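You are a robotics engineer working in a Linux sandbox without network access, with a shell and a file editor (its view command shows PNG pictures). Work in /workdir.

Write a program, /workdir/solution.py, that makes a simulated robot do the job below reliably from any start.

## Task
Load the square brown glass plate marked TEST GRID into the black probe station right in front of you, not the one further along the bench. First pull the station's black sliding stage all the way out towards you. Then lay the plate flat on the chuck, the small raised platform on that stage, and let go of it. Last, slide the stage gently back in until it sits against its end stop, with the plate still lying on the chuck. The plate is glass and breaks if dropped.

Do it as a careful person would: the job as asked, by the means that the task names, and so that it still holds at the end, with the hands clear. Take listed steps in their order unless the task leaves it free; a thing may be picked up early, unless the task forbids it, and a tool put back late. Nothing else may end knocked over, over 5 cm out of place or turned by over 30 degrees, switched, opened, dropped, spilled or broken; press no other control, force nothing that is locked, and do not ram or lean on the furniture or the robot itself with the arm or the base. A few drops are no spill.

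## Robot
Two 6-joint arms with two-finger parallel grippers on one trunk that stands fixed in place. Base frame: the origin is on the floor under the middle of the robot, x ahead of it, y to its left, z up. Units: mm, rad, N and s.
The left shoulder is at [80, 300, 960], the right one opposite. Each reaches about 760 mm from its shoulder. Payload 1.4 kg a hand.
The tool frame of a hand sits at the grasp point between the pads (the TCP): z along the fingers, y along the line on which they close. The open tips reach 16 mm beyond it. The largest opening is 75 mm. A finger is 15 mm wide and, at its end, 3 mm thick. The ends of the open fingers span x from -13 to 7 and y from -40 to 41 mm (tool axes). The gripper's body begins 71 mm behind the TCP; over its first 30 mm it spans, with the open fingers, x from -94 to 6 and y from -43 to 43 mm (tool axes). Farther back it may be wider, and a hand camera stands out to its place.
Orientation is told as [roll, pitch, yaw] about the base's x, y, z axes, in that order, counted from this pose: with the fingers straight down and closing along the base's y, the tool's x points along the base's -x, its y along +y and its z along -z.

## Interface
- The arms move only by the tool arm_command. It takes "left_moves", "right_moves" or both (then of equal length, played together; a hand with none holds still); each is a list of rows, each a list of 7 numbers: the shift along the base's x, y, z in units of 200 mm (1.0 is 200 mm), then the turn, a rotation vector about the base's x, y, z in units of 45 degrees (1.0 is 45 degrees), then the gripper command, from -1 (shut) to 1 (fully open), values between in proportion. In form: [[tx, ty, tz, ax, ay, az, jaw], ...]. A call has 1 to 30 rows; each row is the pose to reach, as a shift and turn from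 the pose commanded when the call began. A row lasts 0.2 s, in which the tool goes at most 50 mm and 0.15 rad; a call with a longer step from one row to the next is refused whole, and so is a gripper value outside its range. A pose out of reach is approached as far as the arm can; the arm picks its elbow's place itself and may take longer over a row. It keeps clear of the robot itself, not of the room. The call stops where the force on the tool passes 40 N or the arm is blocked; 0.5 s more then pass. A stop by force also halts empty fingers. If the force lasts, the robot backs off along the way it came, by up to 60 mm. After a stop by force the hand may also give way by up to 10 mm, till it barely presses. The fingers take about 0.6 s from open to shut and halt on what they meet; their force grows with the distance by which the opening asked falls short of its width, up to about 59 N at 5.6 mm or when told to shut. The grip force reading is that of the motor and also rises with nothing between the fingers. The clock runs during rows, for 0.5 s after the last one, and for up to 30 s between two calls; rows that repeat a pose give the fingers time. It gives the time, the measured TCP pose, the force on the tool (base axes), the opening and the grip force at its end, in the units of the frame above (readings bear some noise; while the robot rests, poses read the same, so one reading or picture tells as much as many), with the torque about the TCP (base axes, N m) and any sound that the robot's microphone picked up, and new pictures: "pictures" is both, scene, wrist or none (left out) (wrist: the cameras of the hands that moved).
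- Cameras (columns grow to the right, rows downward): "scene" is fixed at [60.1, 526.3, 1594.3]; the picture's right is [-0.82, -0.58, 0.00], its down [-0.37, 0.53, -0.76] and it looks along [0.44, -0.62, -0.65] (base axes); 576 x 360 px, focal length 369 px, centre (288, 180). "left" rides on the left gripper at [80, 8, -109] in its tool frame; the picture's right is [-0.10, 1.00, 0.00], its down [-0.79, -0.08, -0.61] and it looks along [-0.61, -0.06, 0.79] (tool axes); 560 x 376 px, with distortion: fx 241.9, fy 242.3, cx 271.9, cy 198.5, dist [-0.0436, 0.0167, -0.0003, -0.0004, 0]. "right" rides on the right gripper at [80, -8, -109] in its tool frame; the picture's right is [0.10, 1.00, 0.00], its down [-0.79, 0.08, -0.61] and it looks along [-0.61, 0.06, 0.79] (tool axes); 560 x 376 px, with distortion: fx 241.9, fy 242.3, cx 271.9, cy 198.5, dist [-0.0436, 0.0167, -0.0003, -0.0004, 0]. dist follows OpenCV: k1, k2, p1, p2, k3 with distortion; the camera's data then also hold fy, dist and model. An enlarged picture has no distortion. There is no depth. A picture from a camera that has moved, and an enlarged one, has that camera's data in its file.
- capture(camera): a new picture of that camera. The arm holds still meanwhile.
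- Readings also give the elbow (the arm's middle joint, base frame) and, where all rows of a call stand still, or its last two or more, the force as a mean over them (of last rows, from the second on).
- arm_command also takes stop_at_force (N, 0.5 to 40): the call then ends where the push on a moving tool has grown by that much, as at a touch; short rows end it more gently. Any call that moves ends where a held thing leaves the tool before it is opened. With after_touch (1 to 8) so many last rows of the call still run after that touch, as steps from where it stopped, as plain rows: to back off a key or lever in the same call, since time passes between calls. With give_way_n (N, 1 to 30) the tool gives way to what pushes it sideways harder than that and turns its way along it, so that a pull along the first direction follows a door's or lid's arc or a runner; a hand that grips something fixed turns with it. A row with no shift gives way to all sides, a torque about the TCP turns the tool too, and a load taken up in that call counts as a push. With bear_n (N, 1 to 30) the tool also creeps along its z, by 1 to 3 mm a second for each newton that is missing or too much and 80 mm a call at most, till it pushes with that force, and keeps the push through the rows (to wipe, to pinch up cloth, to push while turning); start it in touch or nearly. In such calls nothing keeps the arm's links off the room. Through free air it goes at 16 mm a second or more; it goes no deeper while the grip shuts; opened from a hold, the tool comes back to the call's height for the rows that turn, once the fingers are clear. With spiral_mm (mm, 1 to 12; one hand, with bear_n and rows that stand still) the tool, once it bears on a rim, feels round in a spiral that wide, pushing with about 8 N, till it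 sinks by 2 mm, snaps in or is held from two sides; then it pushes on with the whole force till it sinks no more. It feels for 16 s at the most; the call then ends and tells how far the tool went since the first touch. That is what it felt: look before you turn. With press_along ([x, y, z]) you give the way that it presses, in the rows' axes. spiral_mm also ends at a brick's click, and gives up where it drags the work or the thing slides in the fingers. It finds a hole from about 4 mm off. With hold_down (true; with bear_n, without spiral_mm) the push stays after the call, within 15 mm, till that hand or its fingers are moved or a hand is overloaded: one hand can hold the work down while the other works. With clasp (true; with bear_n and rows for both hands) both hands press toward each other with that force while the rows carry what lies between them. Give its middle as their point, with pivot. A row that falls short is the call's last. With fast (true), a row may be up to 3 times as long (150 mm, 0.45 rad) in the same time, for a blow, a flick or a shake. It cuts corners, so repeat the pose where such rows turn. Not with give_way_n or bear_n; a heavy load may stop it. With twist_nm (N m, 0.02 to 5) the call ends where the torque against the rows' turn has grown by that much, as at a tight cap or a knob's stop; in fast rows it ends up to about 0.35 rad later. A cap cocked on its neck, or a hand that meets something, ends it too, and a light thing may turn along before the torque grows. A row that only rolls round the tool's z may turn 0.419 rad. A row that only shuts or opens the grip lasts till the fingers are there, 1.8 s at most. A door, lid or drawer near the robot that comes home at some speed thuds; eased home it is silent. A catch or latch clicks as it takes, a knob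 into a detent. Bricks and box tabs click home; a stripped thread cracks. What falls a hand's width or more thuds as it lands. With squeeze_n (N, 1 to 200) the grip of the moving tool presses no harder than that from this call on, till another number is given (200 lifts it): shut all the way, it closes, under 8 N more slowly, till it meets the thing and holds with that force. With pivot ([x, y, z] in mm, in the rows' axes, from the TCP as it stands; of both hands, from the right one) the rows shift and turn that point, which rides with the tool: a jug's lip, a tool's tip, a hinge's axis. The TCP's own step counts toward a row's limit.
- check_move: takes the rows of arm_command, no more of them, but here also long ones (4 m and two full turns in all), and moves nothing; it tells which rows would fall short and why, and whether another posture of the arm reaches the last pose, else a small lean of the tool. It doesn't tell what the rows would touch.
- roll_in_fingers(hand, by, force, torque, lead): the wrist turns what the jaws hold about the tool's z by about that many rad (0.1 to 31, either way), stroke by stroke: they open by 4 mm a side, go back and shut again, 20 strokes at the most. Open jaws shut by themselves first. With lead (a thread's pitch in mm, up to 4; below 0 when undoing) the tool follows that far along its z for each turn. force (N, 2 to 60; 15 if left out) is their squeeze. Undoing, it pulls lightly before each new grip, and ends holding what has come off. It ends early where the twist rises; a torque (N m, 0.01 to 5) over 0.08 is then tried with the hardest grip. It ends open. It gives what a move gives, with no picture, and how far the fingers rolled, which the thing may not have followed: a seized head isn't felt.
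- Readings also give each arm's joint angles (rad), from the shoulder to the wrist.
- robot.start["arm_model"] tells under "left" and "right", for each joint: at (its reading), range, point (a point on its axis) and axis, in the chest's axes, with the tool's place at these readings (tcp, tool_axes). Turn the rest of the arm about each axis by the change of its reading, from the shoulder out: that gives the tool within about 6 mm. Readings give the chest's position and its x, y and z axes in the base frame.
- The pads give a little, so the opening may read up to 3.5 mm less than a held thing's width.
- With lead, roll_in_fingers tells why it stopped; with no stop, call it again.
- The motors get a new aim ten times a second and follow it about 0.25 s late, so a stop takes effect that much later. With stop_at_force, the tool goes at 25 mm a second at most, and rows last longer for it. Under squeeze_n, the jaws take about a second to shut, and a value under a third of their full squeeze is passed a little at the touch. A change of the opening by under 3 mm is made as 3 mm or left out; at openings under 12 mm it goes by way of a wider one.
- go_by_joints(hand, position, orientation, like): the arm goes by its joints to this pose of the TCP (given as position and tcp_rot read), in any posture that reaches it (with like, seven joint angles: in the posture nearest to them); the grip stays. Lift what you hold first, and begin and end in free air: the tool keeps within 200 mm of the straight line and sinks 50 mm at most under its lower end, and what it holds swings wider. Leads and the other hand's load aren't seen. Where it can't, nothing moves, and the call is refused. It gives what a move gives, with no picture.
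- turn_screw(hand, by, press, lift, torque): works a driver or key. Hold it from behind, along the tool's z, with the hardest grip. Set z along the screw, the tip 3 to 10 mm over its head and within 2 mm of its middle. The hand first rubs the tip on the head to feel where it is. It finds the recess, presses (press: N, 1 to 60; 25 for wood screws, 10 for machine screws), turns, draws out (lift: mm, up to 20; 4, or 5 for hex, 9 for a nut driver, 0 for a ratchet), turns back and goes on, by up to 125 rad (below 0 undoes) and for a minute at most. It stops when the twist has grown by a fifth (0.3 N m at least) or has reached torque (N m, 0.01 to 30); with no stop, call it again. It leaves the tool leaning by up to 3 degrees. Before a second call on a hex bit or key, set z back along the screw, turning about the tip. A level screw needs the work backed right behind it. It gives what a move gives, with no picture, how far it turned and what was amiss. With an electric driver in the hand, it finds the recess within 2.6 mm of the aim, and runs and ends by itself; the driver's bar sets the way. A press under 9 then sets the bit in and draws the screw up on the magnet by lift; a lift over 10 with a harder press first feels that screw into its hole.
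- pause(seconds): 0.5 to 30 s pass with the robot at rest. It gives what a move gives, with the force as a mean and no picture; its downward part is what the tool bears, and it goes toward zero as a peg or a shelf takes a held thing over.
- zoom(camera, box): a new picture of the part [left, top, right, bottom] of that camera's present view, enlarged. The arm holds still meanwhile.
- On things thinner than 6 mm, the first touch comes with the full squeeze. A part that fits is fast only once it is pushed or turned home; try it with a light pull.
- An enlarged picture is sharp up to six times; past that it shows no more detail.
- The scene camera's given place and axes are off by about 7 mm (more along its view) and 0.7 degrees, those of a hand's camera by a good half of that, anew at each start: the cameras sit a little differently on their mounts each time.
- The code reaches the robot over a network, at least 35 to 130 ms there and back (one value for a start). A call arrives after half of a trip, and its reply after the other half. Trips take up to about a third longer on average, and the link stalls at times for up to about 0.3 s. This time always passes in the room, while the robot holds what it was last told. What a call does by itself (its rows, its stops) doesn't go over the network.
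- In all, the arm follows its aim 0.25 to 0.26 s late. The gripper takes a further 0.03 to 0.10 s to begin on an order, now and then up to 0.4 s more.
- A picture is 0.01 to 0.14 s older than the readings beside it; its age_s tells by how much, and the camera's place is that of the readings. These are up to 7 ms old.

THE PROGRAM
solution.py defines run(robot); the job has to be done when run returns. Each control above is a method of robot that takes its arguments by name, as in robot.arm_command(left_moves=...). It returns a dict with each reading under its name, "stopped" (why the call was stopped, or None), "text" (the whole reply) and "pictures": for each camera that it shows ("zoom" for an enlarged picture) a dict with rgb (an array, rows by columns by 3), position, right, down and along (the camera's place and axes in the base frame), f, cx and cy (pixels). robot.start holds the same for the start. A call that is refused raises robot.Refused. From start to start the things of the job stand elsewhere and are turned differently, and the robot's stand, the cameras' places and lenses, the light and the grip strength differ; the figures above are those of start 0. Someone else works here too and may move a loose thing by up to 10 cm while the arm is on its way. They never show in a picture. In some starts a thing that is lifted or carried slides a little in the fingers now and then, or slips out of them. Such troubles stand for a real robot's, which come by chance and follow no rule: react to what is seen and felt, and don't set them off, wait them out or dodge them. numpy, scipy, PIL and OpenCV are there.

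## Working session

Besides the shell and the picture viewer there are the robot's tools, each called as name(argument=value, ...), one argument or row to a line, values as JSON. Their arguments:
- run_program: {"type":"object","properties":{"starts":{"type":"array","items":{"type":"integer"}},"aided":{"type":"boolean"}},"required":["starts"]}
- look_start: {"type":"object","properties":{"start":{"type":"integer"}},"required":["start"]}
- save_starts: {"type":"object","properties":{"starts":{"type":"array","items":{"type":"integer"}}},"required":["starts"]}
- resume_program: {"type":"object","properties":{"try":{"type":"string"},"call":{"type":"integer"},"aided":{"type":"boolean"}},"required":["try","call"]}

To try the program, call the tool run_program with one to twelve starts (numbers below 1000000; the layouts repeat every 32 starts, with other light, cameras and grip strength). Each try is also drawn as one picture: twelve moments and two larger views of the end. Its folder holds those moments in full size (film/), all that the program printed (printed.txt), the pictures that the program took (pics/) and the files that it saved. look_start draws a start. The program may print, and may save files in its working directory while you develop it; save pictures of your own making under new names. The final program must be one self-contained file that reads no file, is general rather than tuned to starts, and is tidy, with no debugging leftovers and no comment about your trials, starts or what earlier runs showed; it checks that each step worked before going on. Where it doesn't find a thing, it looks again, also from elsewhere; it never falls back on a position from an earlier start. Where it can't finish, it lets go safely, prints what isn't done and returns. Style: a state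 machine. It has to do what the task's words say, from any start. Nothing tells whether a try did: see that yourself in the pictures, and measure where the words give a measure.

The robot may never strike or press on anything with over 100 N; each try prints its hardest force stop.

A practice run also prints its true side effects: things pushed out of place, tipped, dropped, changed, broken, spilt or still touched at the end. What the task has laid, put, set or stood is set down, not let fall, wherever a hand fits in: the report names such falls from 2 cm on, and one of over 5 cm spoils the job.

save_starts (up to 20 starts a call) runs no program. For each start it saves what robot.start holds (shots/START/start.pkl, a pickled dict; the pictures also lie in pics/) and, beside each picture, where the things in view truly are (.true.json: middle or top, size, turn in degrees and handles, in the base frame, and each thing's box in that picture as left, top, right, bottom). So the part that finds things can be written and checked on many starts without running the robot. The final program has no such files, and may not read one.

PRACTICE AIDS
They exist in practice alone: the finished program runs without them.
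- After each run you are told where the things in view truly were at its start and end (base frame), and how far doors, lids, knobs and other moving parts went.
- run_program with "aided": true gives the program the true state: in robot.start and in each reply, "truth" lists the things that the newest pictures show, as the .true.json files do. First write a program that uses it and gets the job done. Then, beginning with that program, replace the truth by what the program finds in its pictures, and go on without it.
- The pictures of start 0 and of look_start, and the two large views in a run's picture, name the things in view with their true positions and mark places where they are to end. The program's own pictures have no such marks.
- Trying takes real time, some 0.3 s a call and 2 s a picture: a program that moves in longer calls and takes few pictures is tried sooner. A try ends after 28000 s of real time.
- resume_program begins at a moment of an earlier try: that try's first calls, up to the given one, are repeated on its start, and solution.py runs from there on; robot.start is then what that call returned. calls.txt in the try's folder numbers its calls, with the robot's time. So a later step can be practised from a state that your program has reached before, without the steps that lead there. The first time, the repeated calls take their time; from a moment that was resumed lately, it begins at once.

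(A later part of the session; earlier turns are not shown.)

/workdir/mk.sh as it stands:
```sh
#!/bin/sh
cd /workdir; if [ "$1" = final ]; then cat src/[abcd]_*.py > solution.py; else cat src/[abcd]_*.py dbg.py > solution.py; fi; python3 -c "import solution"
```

run_program(
  starts=[16,1],
)

```text
start 16: the program ran to its end; ended at 205 s after 153 calls; force stops 0; side effects: none; picture: runs/024_start16/film.png
truly, at the start (base frame, mm): probe station 2 stage middle [759.0, -10.0, 1009.0], slid to 0.0 (shut 0.0, open 190.0); photomask middle [543.0, -327.0, 901.0], turned 31.0 degrees; probe station 2 chuck top [760.0, -10.0, 1105.0], turned -90.0 degrees; breakdown tester lead middle [511.0, 167.0, 918.0]; breakdown tester range knob middle [563.0, 300.0, 947.0], turned to 0.0 degrees (shut 0.0, open 180.0); ohmmeter lead middle [528.0, 198.0, 981.0]; ohmmeter range knob middle [568.0, 300.0, 1047.0], turned to 0.0 degrees (shut 0.0, open 180.0); probe station 2 vacuum switch middle [557.0, 115.0, 977.0], turned to -0.0 degrees (shut 0.0, open 50.0); breakdown tester power switch middle [562.0, 492.0, 944.0], turned to -0.0 degrees (shut 0.0, open 50.0); breakdown tester middle [710.0, 360.0, 950.0], turned -90.0 degrees; ohmmeter middle [715.0, 360.0, 1050.0], turned -90.0 degrees; lab stool middle [570.0, -180.0, 333.0], turned -110.0 degrees
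truly, at the end (base frame, mm): probe station 2 stage middle [569.0, -10.0, 1009.0], slid to 190.0 (shut 0.0, open 190.0); photomask middle [484.0, -253.0, 901.0], turned 28.0 degrees; probe station 2 chuck top [570.0, -10.0, 1105.0], turned -90.0 degrees; ohmmeter lead middle [528.0, 198.0, 981.0]; ohmmeter range knob middle [568.0, 300.0, 1047.0], turned to 0.0 degrees (shut 0.0, open 180.0); breakdown tester lead middle [511.0, 167.0, 918.0]; probe station 2 vacuum switch middle [557.0, 115.0, 977.0], turned to -0.0 degrees (shut 0.0, open 50.0); breakdown tester range knob middle [563.0, 300.0, 947.0], turned to 0.0 degrees (shut 0.0, open 180.0); computer mouse middle [570.0, -790.0, 919.0], turned -10.0 degrees; computer monitor middle [770.0, -515.0, 1133.0], turned -90.0 degrees; ohmmeter middle [715.0, 360.0, 1050.0], turned -90.0 degrees; probe station 2 ring light switch middle [557.0, -137.0, 977.0], turned to -0.0 degrees (shut 0.0, open 50.0); breakdown tester middle [710.0, 360.0, 950.0], turned -90.0 degrees; capacitance meter power switch middle [562.0, -883.0, 944.0], turned to -0.0 degrees (shut 0.0, open 50.0)
truly, parts that move: probe station 2 stage slides from 0 (shut) to 190 (open) mm: 0 at the start, 0 to 190 on the way, 190 at the end; breakdown tester range knob turns from 0 (shut) to 180 (open) degrees: 0 at the start, 0 to 0 on the way, 0 at the end; ohmmeter range knob turns from 0 (shut) to 180 (open) degrees: 0 at the start, 0 to 0 on the way, 0 at the end; probe station 2 vacuum switch turns from 0 (shut) to 50 (open) degrees: -0 at the start, -0 to -0 on the way, -0 at the end; breakdown tester power switch turns from 0 (shut) to 50 (open) degrees: -0 at the start, -0 to -0 on the way, -0 at the end; probe station 2 ring light switch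 turns from 0 (shut) to 50 (open) degrees: -0 at the start, -0 to -0 on the way, -0 at the end; breakdown tester run button slides from 0 (shut) to 4 (open) mm: -0 at the start, -0 to -0 on the way, -0 at the end; ohmmeter run button slides from 0 (shut) to 4 (open) mm: -0 at the start, -0 to -0 on the way, -0 at the end
lay_plate: forced
lay_plate: forced
lay_plate: forced
lay_plate: forced
Not done: lay the plate on the chuck; slide the stage home

start 1: the program ran to its end; ended at 219 s after 174 calls; force stops 0; side effects: none; picture: runs/024_start1/film.png
truly, at the start (base frame, mm): probe station 2 stage middle [809.0, 40.0, 1009.0], slid to 0.0 (shut 0.0, open 190.0); photomask middle [621.0, -271.0, 901.0], turned -92.0 degrees; probe station 2 chuck top [810.0, 40.0, 1105.0], turned -90.0 degrees; breakdown tester lead middle [561.0, 217.0, 918.0]; ohmmeter lead middle [578.0, 248.0, 981.0]; breakdown tester range knob middle [613.0, 350.0, 947.0], turned to 0.0 degrees (shut 0.0, open 180.0); breakdown tester run button middle [620.0, 398.0, 952.0], slid to -0.0 (shut 0.0, open 4.0); probe station 2 vacuum switch middle [607.0, 165.0, 977.0], turned to -0.0 degrees (shut 0.0, open 50.0); ohmmeter range knob middle [618.0, 350.0, 1047.0], turned to 0.0 degrees (shut 0.0, open 180.0); ohmmeter run button middle [625.0, 398.0, 1052.0], slid to -0.0 (shut 0.0, open 4.0); probe station 2 ring light switch middle [607.0, -87.0, 977.0], turned to -0.0 degrees (shut 0.0, open 50.0); breakdown tester middle [760.0, 410.0, 950.0], turned -90.0 degrees; ohmmeter middle [765.0, 410.0, 1050.0], turned -90.0 degrees
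truly, at the end (base frame, mm): probe station 2 stage middle [619.0, 40.0, 1009.0], slid to 190.0 (shut 0.0, open 190.0); photomask middle [528.0, -255.0, 901.0], turned -75.0 degrees; probe station 2 chuck top [620.0, 40.0, 1105.0], turned -90.0 degrees; ohmmeter lead middle [578.0, 248.0, 981.0]; breakdown tester lead middle [561.0, 217.0, 918.0]; probe station 2 vacuum switch middle [607.0, 165.0, 977.0], turned to -0.0 degrees (shut 0.0, open 50.0); ohmmeter range knob middle [618.0, 350.0, 1047.0], turned to 0.0 degrees (shut 0.0, open 180.0); ohmmeter run button middle [625.0, 398.0, 1052.0], slid to -0.0 (shut 0.0, open 4.0); breakdown tester range knob middle [613.0, 350.0, 947.0], turned to 0.0 degrees (shut 0.0, open 180.0); breakdown tester run button middle [620.0, 398.0, 952.0], slid to -0.0 (shut 0.0, open 4.0); probe station 2 ring light switch middle [607.0, -87.0, 977.0], turned to -0.0 degrees (shut 0.0, open 50.0); computer mouse middle [620.0, -740.0, 919.0], turned -10.0 degrees; capacitance meter power switch middle [612.0, -833.0, 944.0], turned to -0.0 degrees (shut 0.0, open 50.0)
truly, parts that move: probe station 2 stage slides from 0 (shut) to 190 (open) mm: 0 at the start, 0 to 190 on the way, 190 at the end; breakdown tester range knob turns from 0 (shut) to 180 (open) degrees: 0 at the start, 0 to 0 on the way, 0 at the end; breakdown tester run button slides from 0 (shut) to 4 (open) mm: -0 at the start, -0 to -0 on the way, -0 at the end; probe station 2 vacuum switch turns from 0 (shut) to 50 (open) degrees: -0 at the start, -0 to -0 on the way, -0 at the end; ohmmeter range knob turns from 0 (shut) to 180 (open) degrees: 0 at the start, 0 to 0 on the way, 0 at the end; ohmmeter run button slides from 0 (shut) to 4 (open) mm: -0 at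 the start, -0 to -0 on the way, -0 at the end; probe station 2 ring light switch turns from 0 (shut) to 50 (open) degrees: -0 at the start, -0 to -0 on the way, -0 at the end; source meter power switch turns from 0 (shut) to 50 (open) degrees: 50 at the start, 50 to 50 on the way, 50 at the end
slide_plate: the plate is no longer where it was
lay_plate: forced
lay_plate: forced
lay_plate: forced
lay_plate: forced
Not done: lay the plate on the chuck; slide the stage home
```

```bash
cd /workdir; ./mk.sh
```

```text
(no output)
```

run_program(
  starts=[34,35,40,41,42,44,45,46],
)

```text
start 34: the program ran to its end; ended at 211 s after 169 calls; force stops 0; side effects: none; picture: runs/025_start34/film.png
truly, at the start (base frame, mm): probe station 2 stage middle [809.0, 90.0, 1009.0], slid to 0.0 (shut 0.0, open 190.0); photomask middle [565.0, -248.0, 901.0], turned 146.0 degrees; probe station 2 chuck top [810.0, 90.0, 1105.0], turned -90.0 degrees; breakdown tester lead middle [561.0, 267.0, 918.0]; ohmmeter lead middle [578.0, 298.0, 981.0]; breakdown tester range knob middle [613.0, 400.0, 947.0], turned to 0.0 degrees (shut 0.0, open 180.0); ohmmeter range knob middle [618.0, 400.0, 1047.0], turned to 0.0 degrees (shut 0.0, open 180.0); breakdown tester power switch middle [612.0, 592.0, 944.0], turned to -0.0 degrees (shut 0.0, open 50.0); ohmmeter power switch middle [617.0, 592.0, 1044.0], turned to -0.0 degrees (shut 0.0, open 50.0); breakdown tester middle [760.0, 460.0, 950.0], turned -90.0 degrees; ohmmeter middle [765.0, 460.0, 1050.0], turned -90.0 degrees
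truly, at the end (base frame, mm): probe station 2 stage middle [809.0, 90.0, 1009.0], slid to -0.0 (shut 0.0, open 190.0); photomask middle [810.0, 90.0, 1106.0], turned 95.0 degrees; probe station 2 chuck top [810.0, 90.0, 1105.0], turned -90.0 degrees; ohmmeter lead middle [578.0, 298.0, 981.0]; probe station 2 vacuum switch middle [607.0, 215.0, 977.0], turned to -0.0 degrees (shut 0.0, open 50.0); breakdown tester lead middle [561.0, 267.0, 918.0]; ohmmeter range knob middle [618.0, 400.0, 1047.0], turned to 0.0 degrees (shut 0.0, open 180.0); computer mouse middle [620.0, -690.0, 919.0], turned -10.0 degrees; probe station 2 ring light switch middle [607.0, -37.0, 977.0], turned to -0.0 degrees (shut 0.0, open 50.0); breakdown tester range knob middle [613.0, 400.0, 947.0], turned to 0.0 degrees (shut 0.0, open 180.0); capacitance meter power switch middle [612.0, -783.0, 944.0], turned to -0.0 degrees (shut 0.0, open 50.0)
truly, parts that move: probe station 2 stage slides from 0 (shut) to 190 (open) mm: 0 at the start, 0 to 190 on the way, -0 at the end; breakdown tester range knob turns from 0 (shut) to 180 (open) degrees: 0 at the start, 0 to 0 on the way, 0 at the end; ohmmeter range knob turns from 0 (shut) to 180 (open) degrees: 0 at the start, 0 to 0 on the way, 0 at the end; breakdown tester power switch turns from 0 (shut) to 50 (open) degrees: -0 at the start, -0 to -0 on the way, -0 at the end; ohmmeter power switch turns from 0 (shut) to 50 (open) degrees: -0 at the start, -0 to -0 on the way, -0 at the end; probe station 2 vacuum switch turns from 0 (shut) to 50 (open) degrees: -0 at the start, -0 to -0 on the way, -0 at the end; probe station 2 ring light switch turns from 0 (shut) to 50 (open) degrees: -0 at the start, -0 to -0 on the way, -0 at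 the end; probe station 2 probe lift lever turns from 0 (shut) to 36 (open) degrees: 36 at the start, 36 to 36 on the way, 36 at the end
Done.

start 35: the program ran to its end; ended at 188 s after 149 calls; force stops 0; side effects: none; picture: runs/025_start35/film.png
truly, at the start (base frame, mm): probe station 2 stage middle [759.0, 40.0, 1009.0], slid to 0.0 (shut 0.0, open 190.0); photomask middle [553.0, -347.0, 901.0], turned -76.0 degrees; probe station 2 chuck top [760.0, 40.0, 1105.0], turned -90.0 degrees; breakdown tester lead middle [511.0, 217.0, 918.0]; ohmmeter lead middle [528.0, 248.0, 981.0]; breakdown tester range knob middle [563.0, 350.0, 947.0], turned to 0.0 degrees (shut 0.0, open 180.0); ohmmeter range knob middle [568.0, 350.0, 1047.0], turned to 0.0 degrees (shut 0.0, open 180.0); breakdown tester middle [710.0, 410.0, 950.0], turned -90.0 degrees; ohmmeter middle [715.0, 410.0, 1050.0], turned -90.0 degrees; lab stool middle [570.0, -130.0, 333.0], turned -110.0 degrees
truly, at the end (base frame, mm): probe station 2 stage middle [759.0, 40.0, 1009.0], slid to -0.0 (shut 0.0, open 190.0); photomask middle [760.0, 39.0, 1106.0], turned -89.0 degrees; probe station 2 chuck top [760.0, 40.0, 1105.0], turned -90.0 degrees; ohmmeter lead middle [528.0, 248.0, 981.0]; probe station 2 vacuum switch middle [557.0, 165.0, 977.0], turned to -0.0 degrees (shut 0.0, open 50.0); breakdown tester lead middle [511.0, 217.0, 918.0]; ohmmeter range knob middle [568.0, 350.0, 1047.0], turned to 0.0 degrees (shut 0.0, open 180.0); breakdown tester range knob middle [563.0, 350.0, 947.0], turned to 0.0 degrees (shut 0.0, open 180.0); computer mouse middle [570.0, -740.0, 919.0], turned -10.0 degrees; source meter power switch middle [567.0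, -833.0, 1056.0], turned to 50.0 degrees (shut 0.0, open 50.0); probe station 2 ring light switch middle [557.0, -87.0, 977.0], turned to -0.0 degrees (shut 0.0, open 50.0); computer monitor middle [770.0, -465.0, 1133.0], turned -90.0 degrees; capacitance meter power switch middle [562.0, -833.0, 944.0], turned to -0.0 degrees (shut 0.0, open 50.0); ohmmeter middle [715.0, 410.0, 1050.0], turned -90.0 degrees
truly, parts that move: probe station 2 stage slides from 0 (shut) to 190 (open) mm: 0 at the start, 0 to 190 on the way, -0 at the end; breakdown tester range knob turns from 0 (shut) to 180 (open) degrees: 0 at the start, 0 to 0 on the way, 0 at the end; ohmmeter range knob turns from 0 (shut) to 180 (open) degrees: 0 at the start, 0 to 0 on the way, 0 at the end; probe station 2 vacuum switch turns from 0 (shut) to 50 (open) degrees: -0 at the start, -0 to -0 on the way, -0 at the end; probe station 2 ring light switch turns from 0 (shut) to 50 (open) degrees: -0 at the start, -0 to -0 on the way, -0 at the end; probe station 2 probe lift lever turns from 0 (shut) to 36 (open) degrees: 36 at the start, 36 to 36 on the way, 36 at the end; source meter power switch turns from 0 (shut) to 50 (open) degrees: 50 at the start, 50 to 50 on the way, 50 at the end; capacitance meter power switch turns from 0 (shut) to 50 (open) degrees: -0 at the start, -0 to -0 on the way, -0 at the end
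Done.

start 40: the program ran to its end; ended at 226 s after 173 calls; force stops 0; side effects: none; picture: runs/025_start40/film.png
truly, at the start (base frame, mm): probe station 2 stage middle [809.0, 40.0, 1009.0], slid to 0.0 (shut 0.0, open 190.0); photomask middle [555.0, -326.0, 901.0], turned 6.0 degrees; probe station 2 chuck top [810.0, 40.0, 1105.0], turned -90.0 degrees; breakdown tester lead middle [561.0, 217.0, 918.0]; ohmmeter lead middle [578.0, 248.0, 981.0]; breakdown tester range knob middle [613.0, 350.0, 947.0], turned to 0.0 degrees (shut 0.0, open 180.0); breakdown tester run button middle [620.0, 398.0, 952.0], slid to -0.0 (shut 0.0, open 4.0); ohmmeter range knob middle [618.0, 350.0, 1047.0], turned to 0.0 degrees (shut 0.0, open 180.0); ohmmeter run button middle [625.0, 398.0, 1052.0], slid to -0.0 (shut 0.0, open 4.0); probe station 2 ring light switch middle [607.0, -87.0, 977.0], turned to -0.0 degrees (shut 0.0, open 50.0); breakdown tester power switch middle [612.0, 542.0, 944.0], turned to -0.0 degrees (shut 0.0, open 50.0); ohmmeter power switch middle [617.0, 542.0, 1044.0], turned to -0.0 degrees (shut 0.0, open 50.0); breakdown tester middle [760.0, 410.0, 950.0], turned -90.0 degrees; ohmmeter middle [765.0, 410.0, 1050.0], turned -90.0 degrees
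truly, at the end (base frame, mm): probe station 2 stage middle [809.0, 40.0, 1009.0], slid to -0.0 (shut 0.0, open 190.0); photomask middle [810.0, 39.0, 1106.0], turned 5.0 degrees; probe station 2 chuck top [810.0, 40.0, 1105.0], turned -90.0 degrees; ohmmeter lead middle [578.0, 248.0, 981.0]; breakdown tester lead middle [561.0, 217.0, 918.0]; probe station 2 vacuum switch middle [607.0, 165.0, 977.0], turned to -0.0 degrees (shut 0.0, open 50.0); ohmmeter range knob middle [618.0, 350.0, 1047.0], turned to 0.0 degrees (shut 0.0, open 180.0); ohmmeter run button middle [625.0, 398.0, 1052.0], slid to -0.0 (shut 0.0, open 4.0); breakdown tester range knob middle [613.0, 350.0, 947.0], turned to 0.0 degrees (shut 0.0, open 180.0); breakdown tester run button middle [620.0, 398.0, 952.0], slid to -0.0 (shut 0.0, open 4.0); computer mouse middle [620.0, -740.0, 919.0], turned -10.0 degrees; probe station 2 ring light switch middle [607.0, -87.0, 977.0], turned to -0.0 degrees (shut 0.0, open 50.0); capacitance meter power switch middle [612.0, -833.0, 944.0], turned to -0.0 degrees (shut 0.0, open 50.0); ohmmeter power switch middle [617.0, 542.0, 1044.0], turned to -0.0 degrees (shut 0.0, open 50.0)
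truly, parts that move: probe station 2 stage slides from 0 (shut) to 190 (open) mm: 0 at the start, 0 to 190 on the way, -0 at the end; breakdown tester range knob turns from 0 (shut) to 180 (open) degrees: 0 at the start, 0 to 0 on the way, 0 at the end; breakdown tester run button slides from 0 (shut) to 4 (open) mm: -0 at the start, -0 to -0 on the way, -0 at the end; ohmmeter range knob turns from 0 (shut) to 180 (open) degrees: 0 at the start, 0 to 0 on the way, 0 at the end; ohmmeter run button slides from 0 (shut) to 4 (open) mm: -0 at the start, -0 to -0 on the way, -0 at the end; probe station 2 ring light switch turns from 0 (shut) to 50 (open) degrees: -0 at the start, -0 to -0 on the way, -0 at the end; breakdown tester power switch turns from 0 (shut) to 50 (open) degrees: -0 at the start, -0 to -0 on the way, -0 at the end; ohmmeter power switch turns from 0 (shut) to 50 (open) degrees: -0 at the start, -0 to -0 on the way, -0 at the end
slide_plate: the plate is no longer where it was
Done.

start 41: the program ran to its end; ended at 212 s after 169 calls; force stops 0; side effects: none; picture: runs/025_start41/film.png
truly, at the start (base frame, mm): probe station 2 stage middle [759.0, 90.0, 1009.0], slid to 0.0 (shut 0.0, open 190.0); photomask middle [568.0, -263.0, 901.0], turned -28.0 degrees; probe station 2 chuck top [760.0, 90.0, 1105.0], turned -90.0 degrees; breakdown tester lead middle [511.0, 267.0, 918.0]; ohmmeter lead middle [528.0, 298.0, 980.0]; breakdown tester range knob middle [563.0, 400.0, 947.0], turned to 0.0 degrees (shut 0.0, open 180.0); breakdown tester run button middle [570.0, 448.0, 952.0], slid to -0.0 (shut 0.0, open 4.0); ohmmeter range knob middle [568.0, 400.0, 1047.0], turned to 0.0 degrees (shut 0.0, open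 180.0); ohmmeter run button middle [575.0, 448.0, 1052.0], slid to -0.0 (shut 0.0, open 4.0); probe station 2 ring light switch middle [557.0, -37.0, 977.0], turned to -0.0 degrees (shut 0.0, open 50.0); breakdown tester power switch middle [562.0, 592.0, 944.0], turned to -0.0 degrees (shut 0.0, open 50.0); breakdown tester middle [710.0, 460.0, 950.0], turned -90.0 degrees; ohmmeter power switch middle [567.0, 592.0, 1044.0], turned to -0.0 degrees (shut 0.0, open 50.0); ohmmeter middle [715.0, 460.0, 1050.0], turned -90.0 degrees; computer mouse middle [570.0, -690.0, 919.0], turned -10.0 degrees; lab stool middle [570.0, -80.0, 333.0], turned -110.0 degrees
truly, at the end (base frame, mm): probe station 2 stage middle [759.0, 90.0, 1009.0], slid to 0.1 (shut 0.0, open 190.0); photomask middle [758.0, 90.0, 1106.0], turned -85.0 degrees; probe station 2 chuck top [760.0, 90.0, 1105.0], turned -90.0 degrees; ohmmeter lead middle [528.0, 298.0, 981.0]; probe station 2 vacuum switch middle [557.0, 215.0, 977.0], turned to -0.0 degrees (shut 0.0, open 50.0); breakdown tester lead middle [511.0, 267.0, 918.0]; ohmmeter range knob middle [568.0, 400.0, 1047.0], turned to 0.0 degrees (shut 0.0, open 180.0); computer mouse middle [570.0, -690.0, 919.0], turned -10.0 degrees; ohmmeter run button middle [575.0, 448.0, 1052.0], slid to -0.0 (shut 0.0, open 4.0); breakdown tester range knob middle [563.0, 400.0, 947.0], turned to 0.0 degrees (shut 0.0, open 180.0); probe station 2 ring light switch middle [557.0, -37.0, 977.0], turned to -0.0 degrees (shut 0.0, open 50.0); capacitance meter power switch middle [562.0, -783.0, 944.0], turned to -0.0 degrees (shut 0.0, open 50.0); breakdown tester run button middle [570.0, 448.0, 952.0], slid to -0.0 (shut 0.0, open 4.0); computer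 monitor middle [770.0, -415.0, 1133.0], turned -90.0 degrees
truly, parts that move: probe station 2 stage slides from 0 (shut) to 190 (open) mm: 0 at the start, 0 to 190 on the way, 0.1 at the end; breakdown tester range knob turns from 0 (shut) to 180 (open) degrees: 0 at the start, 0 to 0 on the way, 0 at the end; breakdown tester run button slides from 0 (shut) to 4 (open) mm: -0 at the start, -0 to -0 on the way, -0 at the end; ohmmeter range knob turns from 0 (shut) to 180 (open) degrees: 0 at the start, 0 to 0 on the way, 0 at the end; ohmmeter run button slides from 0 (shut) to 4 (open) mm: -0 at the start, -0 to -0 on the way, -0 at the end; probe station 2 ring light switch turns from 0 (shut) to 50 (open) degrees: -0 at the start, -0 to -0 on the way, -0 at the end; breakdown tester power switch turns from 0 (shut) to 50 (open) degrees: -0 at the start, -0 to -0 on the way, -0 at the end; ohmmeter power switch turns from 0 (shut) to 50 (open) degrees: -0 at the start, -0 to -0 on the way, -0 at the end
Done.

start 42: the program ran to its end; ended at 195 s after 150 calls; force stops 0; side effects: prober2 stage is still touched; picture: runs/025_start42/film.png
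truly, at the start (base frame, mm): probe station 2 stage middle [809.0, -10.0, 1009.0], slid to 0.0 (shut 0.0, open 190.0); photomask middle [600.0, -398.0, 901.0], turned -89.0 degrees; probe station 2 chuck top [810.0, -10.0, 1105.0], turned -90.0 degrees; breakdown tester lead middle [561.0, 167.0, 918.0]; breakdown tester range knob middle [613.0, 300.0, 947.0], turned to 0.0 degrees (shut 0.0, open 180.0); ohmmeter lead middle [578.0, 198.0, 981.0]; ohmmeter range knob middle [618.0, 300.0, 1047.0], turned to 0.0 degrees (shut 0.0, open 180.0); probe station 2 ring light switch middle [607.0, -137.0, 977.0], turned to -0.0 degrees (shut 0.0, open 50.0); breakdown tester power switch middle [612.0, 492.0, 944.0], turned to -0.0 degrees (shut 0.0, open 50.0); breakdown tester middle [760.0, 360.0, 950.0], turned -90.0 degrees; ohmmeter middle [765.0, 360.0, 1050.0], turned -90.0 degrees; lab stool middle [620.0, -180.0, 333.0], turned -110.0 degrees
truly, at the end (base frame, mm): probe station 2 stage middle [808.0, -10.0, 1009.0], slid to 1.2 (shut 0.0, open 190.0); photomask middle [807.0, -9.0, 1106.0], turned -88.0 degrees; probe station 2 chuck top [809.0, -10.0, 1105.0], turned -90.0 degrees; probe station 2 vacuum switch middle [607.0, 115.0, 977.0], turned to -0.0 degrees (shut 0.0, open 50.0); probe station 2 ring light switch middle [607.0, -137.0, 977.0], turned to -0.0 degrees (shut 0.0, open 50.0); probe station 2 probe lift lever middle [835.0, -17.0, 1158.0], turned to 36.0 degrees (shut 0.0, open 36.0); ohmmeter lead middle [578.0, 198.0, 981.0]; breakdown tester lead middle [561.0, 167.0, 918.0]; ohmmeter range knob middle [618.0, 300.0, 1047.0], turned to 0.0 degrees (shut 0.0, open 180.0); breakdown tester middle [760.0, 360.0, 950.0], turned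 -90.0 degrees; ohmmeter middle [765.0, 360.0, 1050.0], turned -90.0 degrees; computer mouse middle [620.0, -790.0, 919.0], turned -10.0 degrees
truly, parts that move: probe station 2 stage slides from 0 (shut) to 190 (open) mm: 0 at the start, 0 to 190 on the way, 1.2 at the end; breakdown tester range knob turns from 0 (shut) to 180 (open) degrees: 0 at the start, 0 to 0 on the way, 0 at the end; ohmmeter range knob turns from 0 (shut) to 180 (open) degrees: 0 at the start, 0 to 0 on the way, 0 at the end; probe station 2 ring light switch turns from 0 (shut) to 50 (open) degrees: -0 at the start, -0 to -0 on the way, -0 at the end; breakdown tester power switch turns from 0 (shut) to 50 (open) degrees: -0 at the start, -0 to -0 on the way, -0 at the end; probe station 2 vacuum switch turns from 0 (shut) to 50 (open) degrees: -0 at the start, -0 to -0 on the way, -0 at the end; probe station 2 probe lift lever turns from 0 (shut) to 36 (open) degrees: 36 at the start, 36 to 36 on the way, 36 at the end; ohmmeter run button slides from 0 (shut) to 4 (open) mm: -0 at the start, -0 to -0 on the way, -0 at the end
push_stage: the left hand cannot reach its next pose
push_stage: the left hand cannot reach its next pose
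push_stage: the left hand cannot reach its next pose
push_stage: the left hand cannot reach its next pose
while letting go: the left hand cannot reach its next pose
Not done: slide the stage home

start 44: the program ran to its end; ended at 186 s after 146 calls; force stops 0; side effects: none; picture: runs/025_start44/film.png
truly, at the start (base frame, mm): probe station 2 stage middle [759.0, 40.0, 1009.0], slid to 0.0 (shut 0.0, open 190.0); photomask middle [528.0, -283.0, 901.0], turned 21.0 degrees; probe station 2 chuck top [760.0, 40.0, 1105.0], turned -90.0 degrees; breakdown tester lead middle [511.0, 217.0, 918.0]; ohmmeter lead middle [530.0, 248.0, 976.0]; breakdown tester range knob middle [563.0, 350.0, 947.0], turned to 0.0 degrees (shut 0.0, open 180.0); breakdown tester run button middle [570.0, 398.0, 952.0], slid to -0.0 (shut 0.0, open 4.0); probe station 2 vacuum switch middle [557.0, 165.0, 977.0], turned to -0.0 degrees (shut 0.0, open 50.0); ohmmeter range knob middle [568.0, 350.0, 1047.0], turned to 0.0 degrees (shut 0.0, open 180.0); ohmmeter run button middle [575.0, 398.0, 1052.0], slid to -0.0 (shut 0.0, open 4.0); probe station 2 ring light switch middle [557.0, -87.0, 977.0], turned to -0.0 degrees (shut 0.0, open 50.0); breakdown tester middle [710.0, 410.0, 950.0], turned -90.0 degrees; ohmmeter middle [715.0, 410.0, 1050.0], turned -90.0 degrees; lab stool middle [570.0, -130.0, 333.0], turned -110.0 degrees
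truly, at the end (base frame, mm): probe station 2 stage middle [759.0, 40.0, 1009.0], slid to 0.0 (shut 0.0, open 190.0); photomask middle [758.0, 38.0, 1106.0], turned 6.0 degrees; probe station 2 chuck top [760.0, 40.0, 1105.0], turned -90.0 degrees; ohmmeter lead middle [528.0, 248.0, 981.0]; probe station 2 vacuum switch middle [557.0, 165.0, 977.0], turned to -0.0 degrees (shut 0.0, open 50.0); breakdown tester lead middle [511.0, 217.0, 918.0]; ohmmeter range knob middle [568.0, 350.0, 1047.0], turned to 0.0 degrees (shut 0.0, open 180.0); ohmmeter run button middle [575.0, 398.0, 1052.0], slid to -0.0 (shut 0.0, open 4.0); breakdown tester range knob middle [563.0, 350.0, 947.0], turned to 0.0 degrees (shut 0.0, open 180.0); breakdown tester run button middle [570.0, 398.0, 952.0], slid to -0.0 (shut 0.0, open 4.0); computer mouse middle [570.0, -740.0, 919.0], turned -10.0 degrees; probe station 2 ring light switch middle [557.0, -87.0, 977.0], turned to -0.0 degrees (shut 0.0, open 50.0); computer monitor middle [770.0, -465.0, 1133.0], turned -90.0 degrees; capacitance meter power switch middle [562.0, -833.0, 944.0], turned to -0.0 degrees (shut 0.0, open 50.0); ohmmeter middle [715.0, 410.0, 1050.0], turned -90.0 degrees
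truly, parts that move: probe station 2 stage slides from 0 (shut) to 190 (open) mm: 0 at the start, 0 to 190 on the way, 0 at the end; breakdown tester range knob turns from 0 (shut) to 180 (open) degrees: 0 at the start, 0 to 0 on the way, 0 at the end; breakdown tester run button slides from 0 (shut) to 4 (open) mm: -0 at the start, -0 to -0 on the way, -0 at the end; probe station 2 vacuum switch turns from 0 (shut) to 50 (open) degrees: -0 at the start, -0 to -0 on the way, -0 at the end; ohmmeter range knob turns from 0 (shut) to 180 (open) degrees: 0 at the start, 0 to 0 on the way, 0 at the end; ohmmeter run button slides from 0 (shut) to 4 (open) mm: -0 at the start, -0 to -0 on the way, -0 at the end; probe station 2 ring light switch turns from 0 (shut) to 50 (open) degrees: -0 at the start, -0 to -0 on the way, -0 at the end; probe station 2 probe lift lever turns from 0 (shut) to 36 (open) degrees: 36 at the start, 36 to 36 on the way, 36 at the end
Done.

start 45: the program ran to its end; ended at 221 s after 180 calls; force stops 0; side effects: none; picture: runs/025_start45/film.png
truly, at the start (base frame, mm): probe station 2 stage middle [759.0, 40.0, 1009.0], slid to 0.0 (shut 0.0, open 190.0); photomask middle [582.0, -233.0, 901.0], turned 180.0 degrees; probe station 2 chuck top [760.0, 40.0, 1105.0], turned -90.0 degrees; breakdown tester lead middle [511.0, 217.0, 918.0]; ohmmeter lead middle [533.0, 251.0, 974.0]; breakdown tester range knob middle [563.0, 350.0, 947.0], turned to 0.0 degrees (shut 0.0, open 180.0); breakdown tester run button middle [570.0, 398.0, 952.0], slid to -0.0 (shut 0.0, open 4.0); probe station 2 vacuum switch middle [557.0, 165.0, 977.0], turned to -0.0 degrees (shut 0.0, open 50.0); ohmmeter range knob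 middle [568.0, 350.0, 1047.0], turned to 0.0 degrees (shut 0.0, open 180.0); ohmmeter run button middle [575.0, 398.0, 1052.0], slid to -0.0 (shut 0.0, open 4.0); probe station 2 ring light switch middle [557.0, -87.0, 977.0], turned to -0.0 degrees (shut 0.0, open 50.0); breakdown tester middle [710.0, 410.0, 950.0], turned -90.0 degrees; ohmmeter middle [715.0, 410.0, 1050.0], turned -90.0 degrees; lab stool middle [570.0, -130.0, 333.0], turned -110.0 degrees
truly, at the end (base frame, mm): probe station 2 stage middle [759.0, 40.0, 1009.0], slid to -0.0 (shut 0.0, open 190.0); photomask middle [760.0, 40.0, 1106.0], turned -175.0 degrees; probe station 2 chuck top [760.0, 40.0, 1105.0], turned -90.0 degrees; ohmmeter lead middle [528.0, 249.0, 979.0]; probe station 2 vacuum switch middle [557.0, 165.0, 977.0], turned to -0.0 degrees (shut 0.0, open 50.0); breakdown tester lead middle [511.0, 217.0, 918.0]; ohmmeter range knob middle [568.0, 350.0, 1047.0], turned to 0.0 degrees (shut 0.0, open 180.0); ohmmeter run button middle [575.0, 398.0, 1052.0], slid to -0.0 (shut 0.0, open 4.0); breakdown tester range knob middle [563.0, 350.0, 947.0], turned to 0.0 degrees (shut 0.0, open 180.0); breakdown tester run button middle [570.0, 398.0, 952.0], slid to -0.0 (shut 0.0, open 4.0); computer mouse middle [570.0, -740.0, 919.0], turned -10.0 degrees; probe station 2 ring light switch middle [557.0, -87.0, 977.0], turned to -0.0 degrees (shut 0.0, open 50.0); computer monitor middle [770.0, -465.0, 1133.0], turned -90.0 degrees; capacitance meter power switch middle [562.0, -833.0, 944.0], turned to -0.0 degrees (shut 0.0, open 50.0); ohmmeter middle [715.0, 410.0, 1050.0], turned -90.0 degrees
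truly, parts that move: probe station 2 stage slides from 0 (shut) to 190 (open) mm: 0 at the start, 0 to 190 on the way, -0 at the end; breakdown tester range knob turns from 0 (shut) to 180 (open) degrees: 0 at the start, 0 to 0 on the way, 0 at the end; breakdown tester run button slides from 0 (shut) to 4 (open) mm: -0 at the start, -0 to -0 on the way, -0 at the end; probe station 2 vacuum switch turns from 0 (shut) to 50 (open) degrees: -0 at the start, -0 to -0 on the way, -0 at the end; ohmmeter range knob turns from 0 (shut) to 180 (open) degrees: 0 at the start, 0 to 0 on the way, 0 at the end; ohmmeter run button slides from 0 (shut) to 4 (open) mm: -0 at the start, -0 to -0 on the way, -0 at the end; probe station 2 ring light switch turns from 0 (shut) to 50 (open) degrees: -0 at the start, -0 to -0 on the way, -0 at the end; probe station 2 probe lift lever turns from 0 (shut) to 36 (open) degrees: 36 at the start, 36 to 36 on the way, 36 at the end
Done.

start 46: the program ran to its end; ended at 189 s after 135 calls; force stops 0; side effects: none; picture: runs/025_start46/film.png
truly, at the start (base frame, mm): probe station 2 stage middle [809.0, 40.0, 1009.0], slid to 0.0 (shut 0.0, open 190.0); photomask middle [563.0, -319.0, 901.0], turned 34.0 degrees; probe station 2 chuck top [810.0, 40.0, 1105.0], turned -90.0 degrees; breakdown tester lead middle [561.0, 217.0, 918.0]; ohmmeter lead middle [578.0, 248.0, 981.0]; breakdown tester range knob middle [613.0, 350.0, 947.0], turned to 0.0 degrees (shut 0.0, open 180.0); breakdown tester run button middle [620.0, 398.0, 952.0], slid to -0.0 (shut 0.0, open 4.0); probe station 2 vacuum switch middle [607.0, 165.0, 977.0], turned to -0.0 degrees (shut 0.0, open 50.0); ohmmeter range knob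 middle [618.0, 350.0, 1047.0], turned to 0.0 degrees (shut 0.0, open 180.0); ohmmeter run button middle [625.0, 398.0, 1052.0], slid to -0.0 (shut 0.0, open 4.0); probe station 2 ring light switch middle [607.0, -87.0, 977.0], turned to -0.0 degrees (shut 0.0, open 50.0); breakdown tester power switch middle [612.0, 542.0, 944.0], turned to -0.0 degrees (shut 0.0, open 50.0); ohmmeter power switch middle [617.0, 542.0, 1044.0], turned to -0.0 degrees (shut 0.0, open 50.0); breakdown tester middle [760.0, 410.0, 950.0], turned -90.0 degrees; ohmmeter middle [765.0, 410.0, 1050.0], turned -90.0 degrees
truly, at the end (base frame, mm): probe station 2 stage middle [809.0, 40.0, 1009.0], slid to 0.0 (shut 0.0, open 190.0); photomask middle [808.0, 40.0, 1106.0], turned 4.0 degrees; probe station 2 chuck top [810.0, 40.0, 1105.0], turned -90.0 degrees; ohmmeter lead middle [578.0, 248.0, 981.0]; breakdown tester lead middle [561.0, 217.0, 918.0]; probe station 2 vacuum switch middle [607.0, 165.0, 977.0], turned to -0.0 degrees (shut 0.0, open 50.0); ohmmeter range knob middle [618.0, 350.0, 1047.0], turned to 0.0 degrees (shut 0.0, open 180.0); ohmmeter run button middle [625.0, 398.0, 1052.0], slid to -0.0 (shut 0.0, open 4.0); breakdown tester range knob middle [613.0, 350.0, 947.0], turned to 0.0 degrees (shut 0.0, open 180.0); breakdown tester run button middle [620.0, 398.0, 952.0], slid to -0.0 (shut 0.0, open 4.0); computer mouse middle [620.0, -740.0, 919.0], turned -10.0 degrees; probe station 2 ring light switch middle [607.0, -87.0, 977.0], turned to -0.0 degrees (shut 0.0, open 50.0); capacitance meter power switch middle [612.0, -833.0, 944.0], turned to -0.0 degrees (shut 0.0, open 50.0)
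truly, parts that move: probe station 2 stage slides from 0 (shut) to 190 (open) mm: 0 at the start, 0 to 190 on the way, 0 at the end; breakdown tester range knob turns from 0 (shut) to 180 (open) degrees: 0 at the start, 0 to 0 on the way, 0 at the end; breakdown tester run button slides from 0 (shut) to 4 (open) mm: -0 at the start, -0 to -0 on the way, -0 at the end; probe station 2 vacuum switch turns from 0 (shut) to 50 (open) degrees: -0 at the start, -0 to -0 on the way, -0 at the end; ohmmeter range knob turns from 0 (shut) to 180 (open) degrees: 0 at the start, 0 to 0 on the way, 0 at the end; ohmmeter run button slides from 0 (shut) to 4 (open) mm: -0 at the start, -0 to -0 on the way, -0 at the end; probe station 2 ring light switch turns from 0 (shut) to 50 (open) degrees: -0 at the start, -0 to -0 on the way, -0 at the end; breakdown tester power switch turns from 0 (shut) to 50 (open) degrees: -0 at the start, -0 to -0 on the way, -0 at the end
Done.
```

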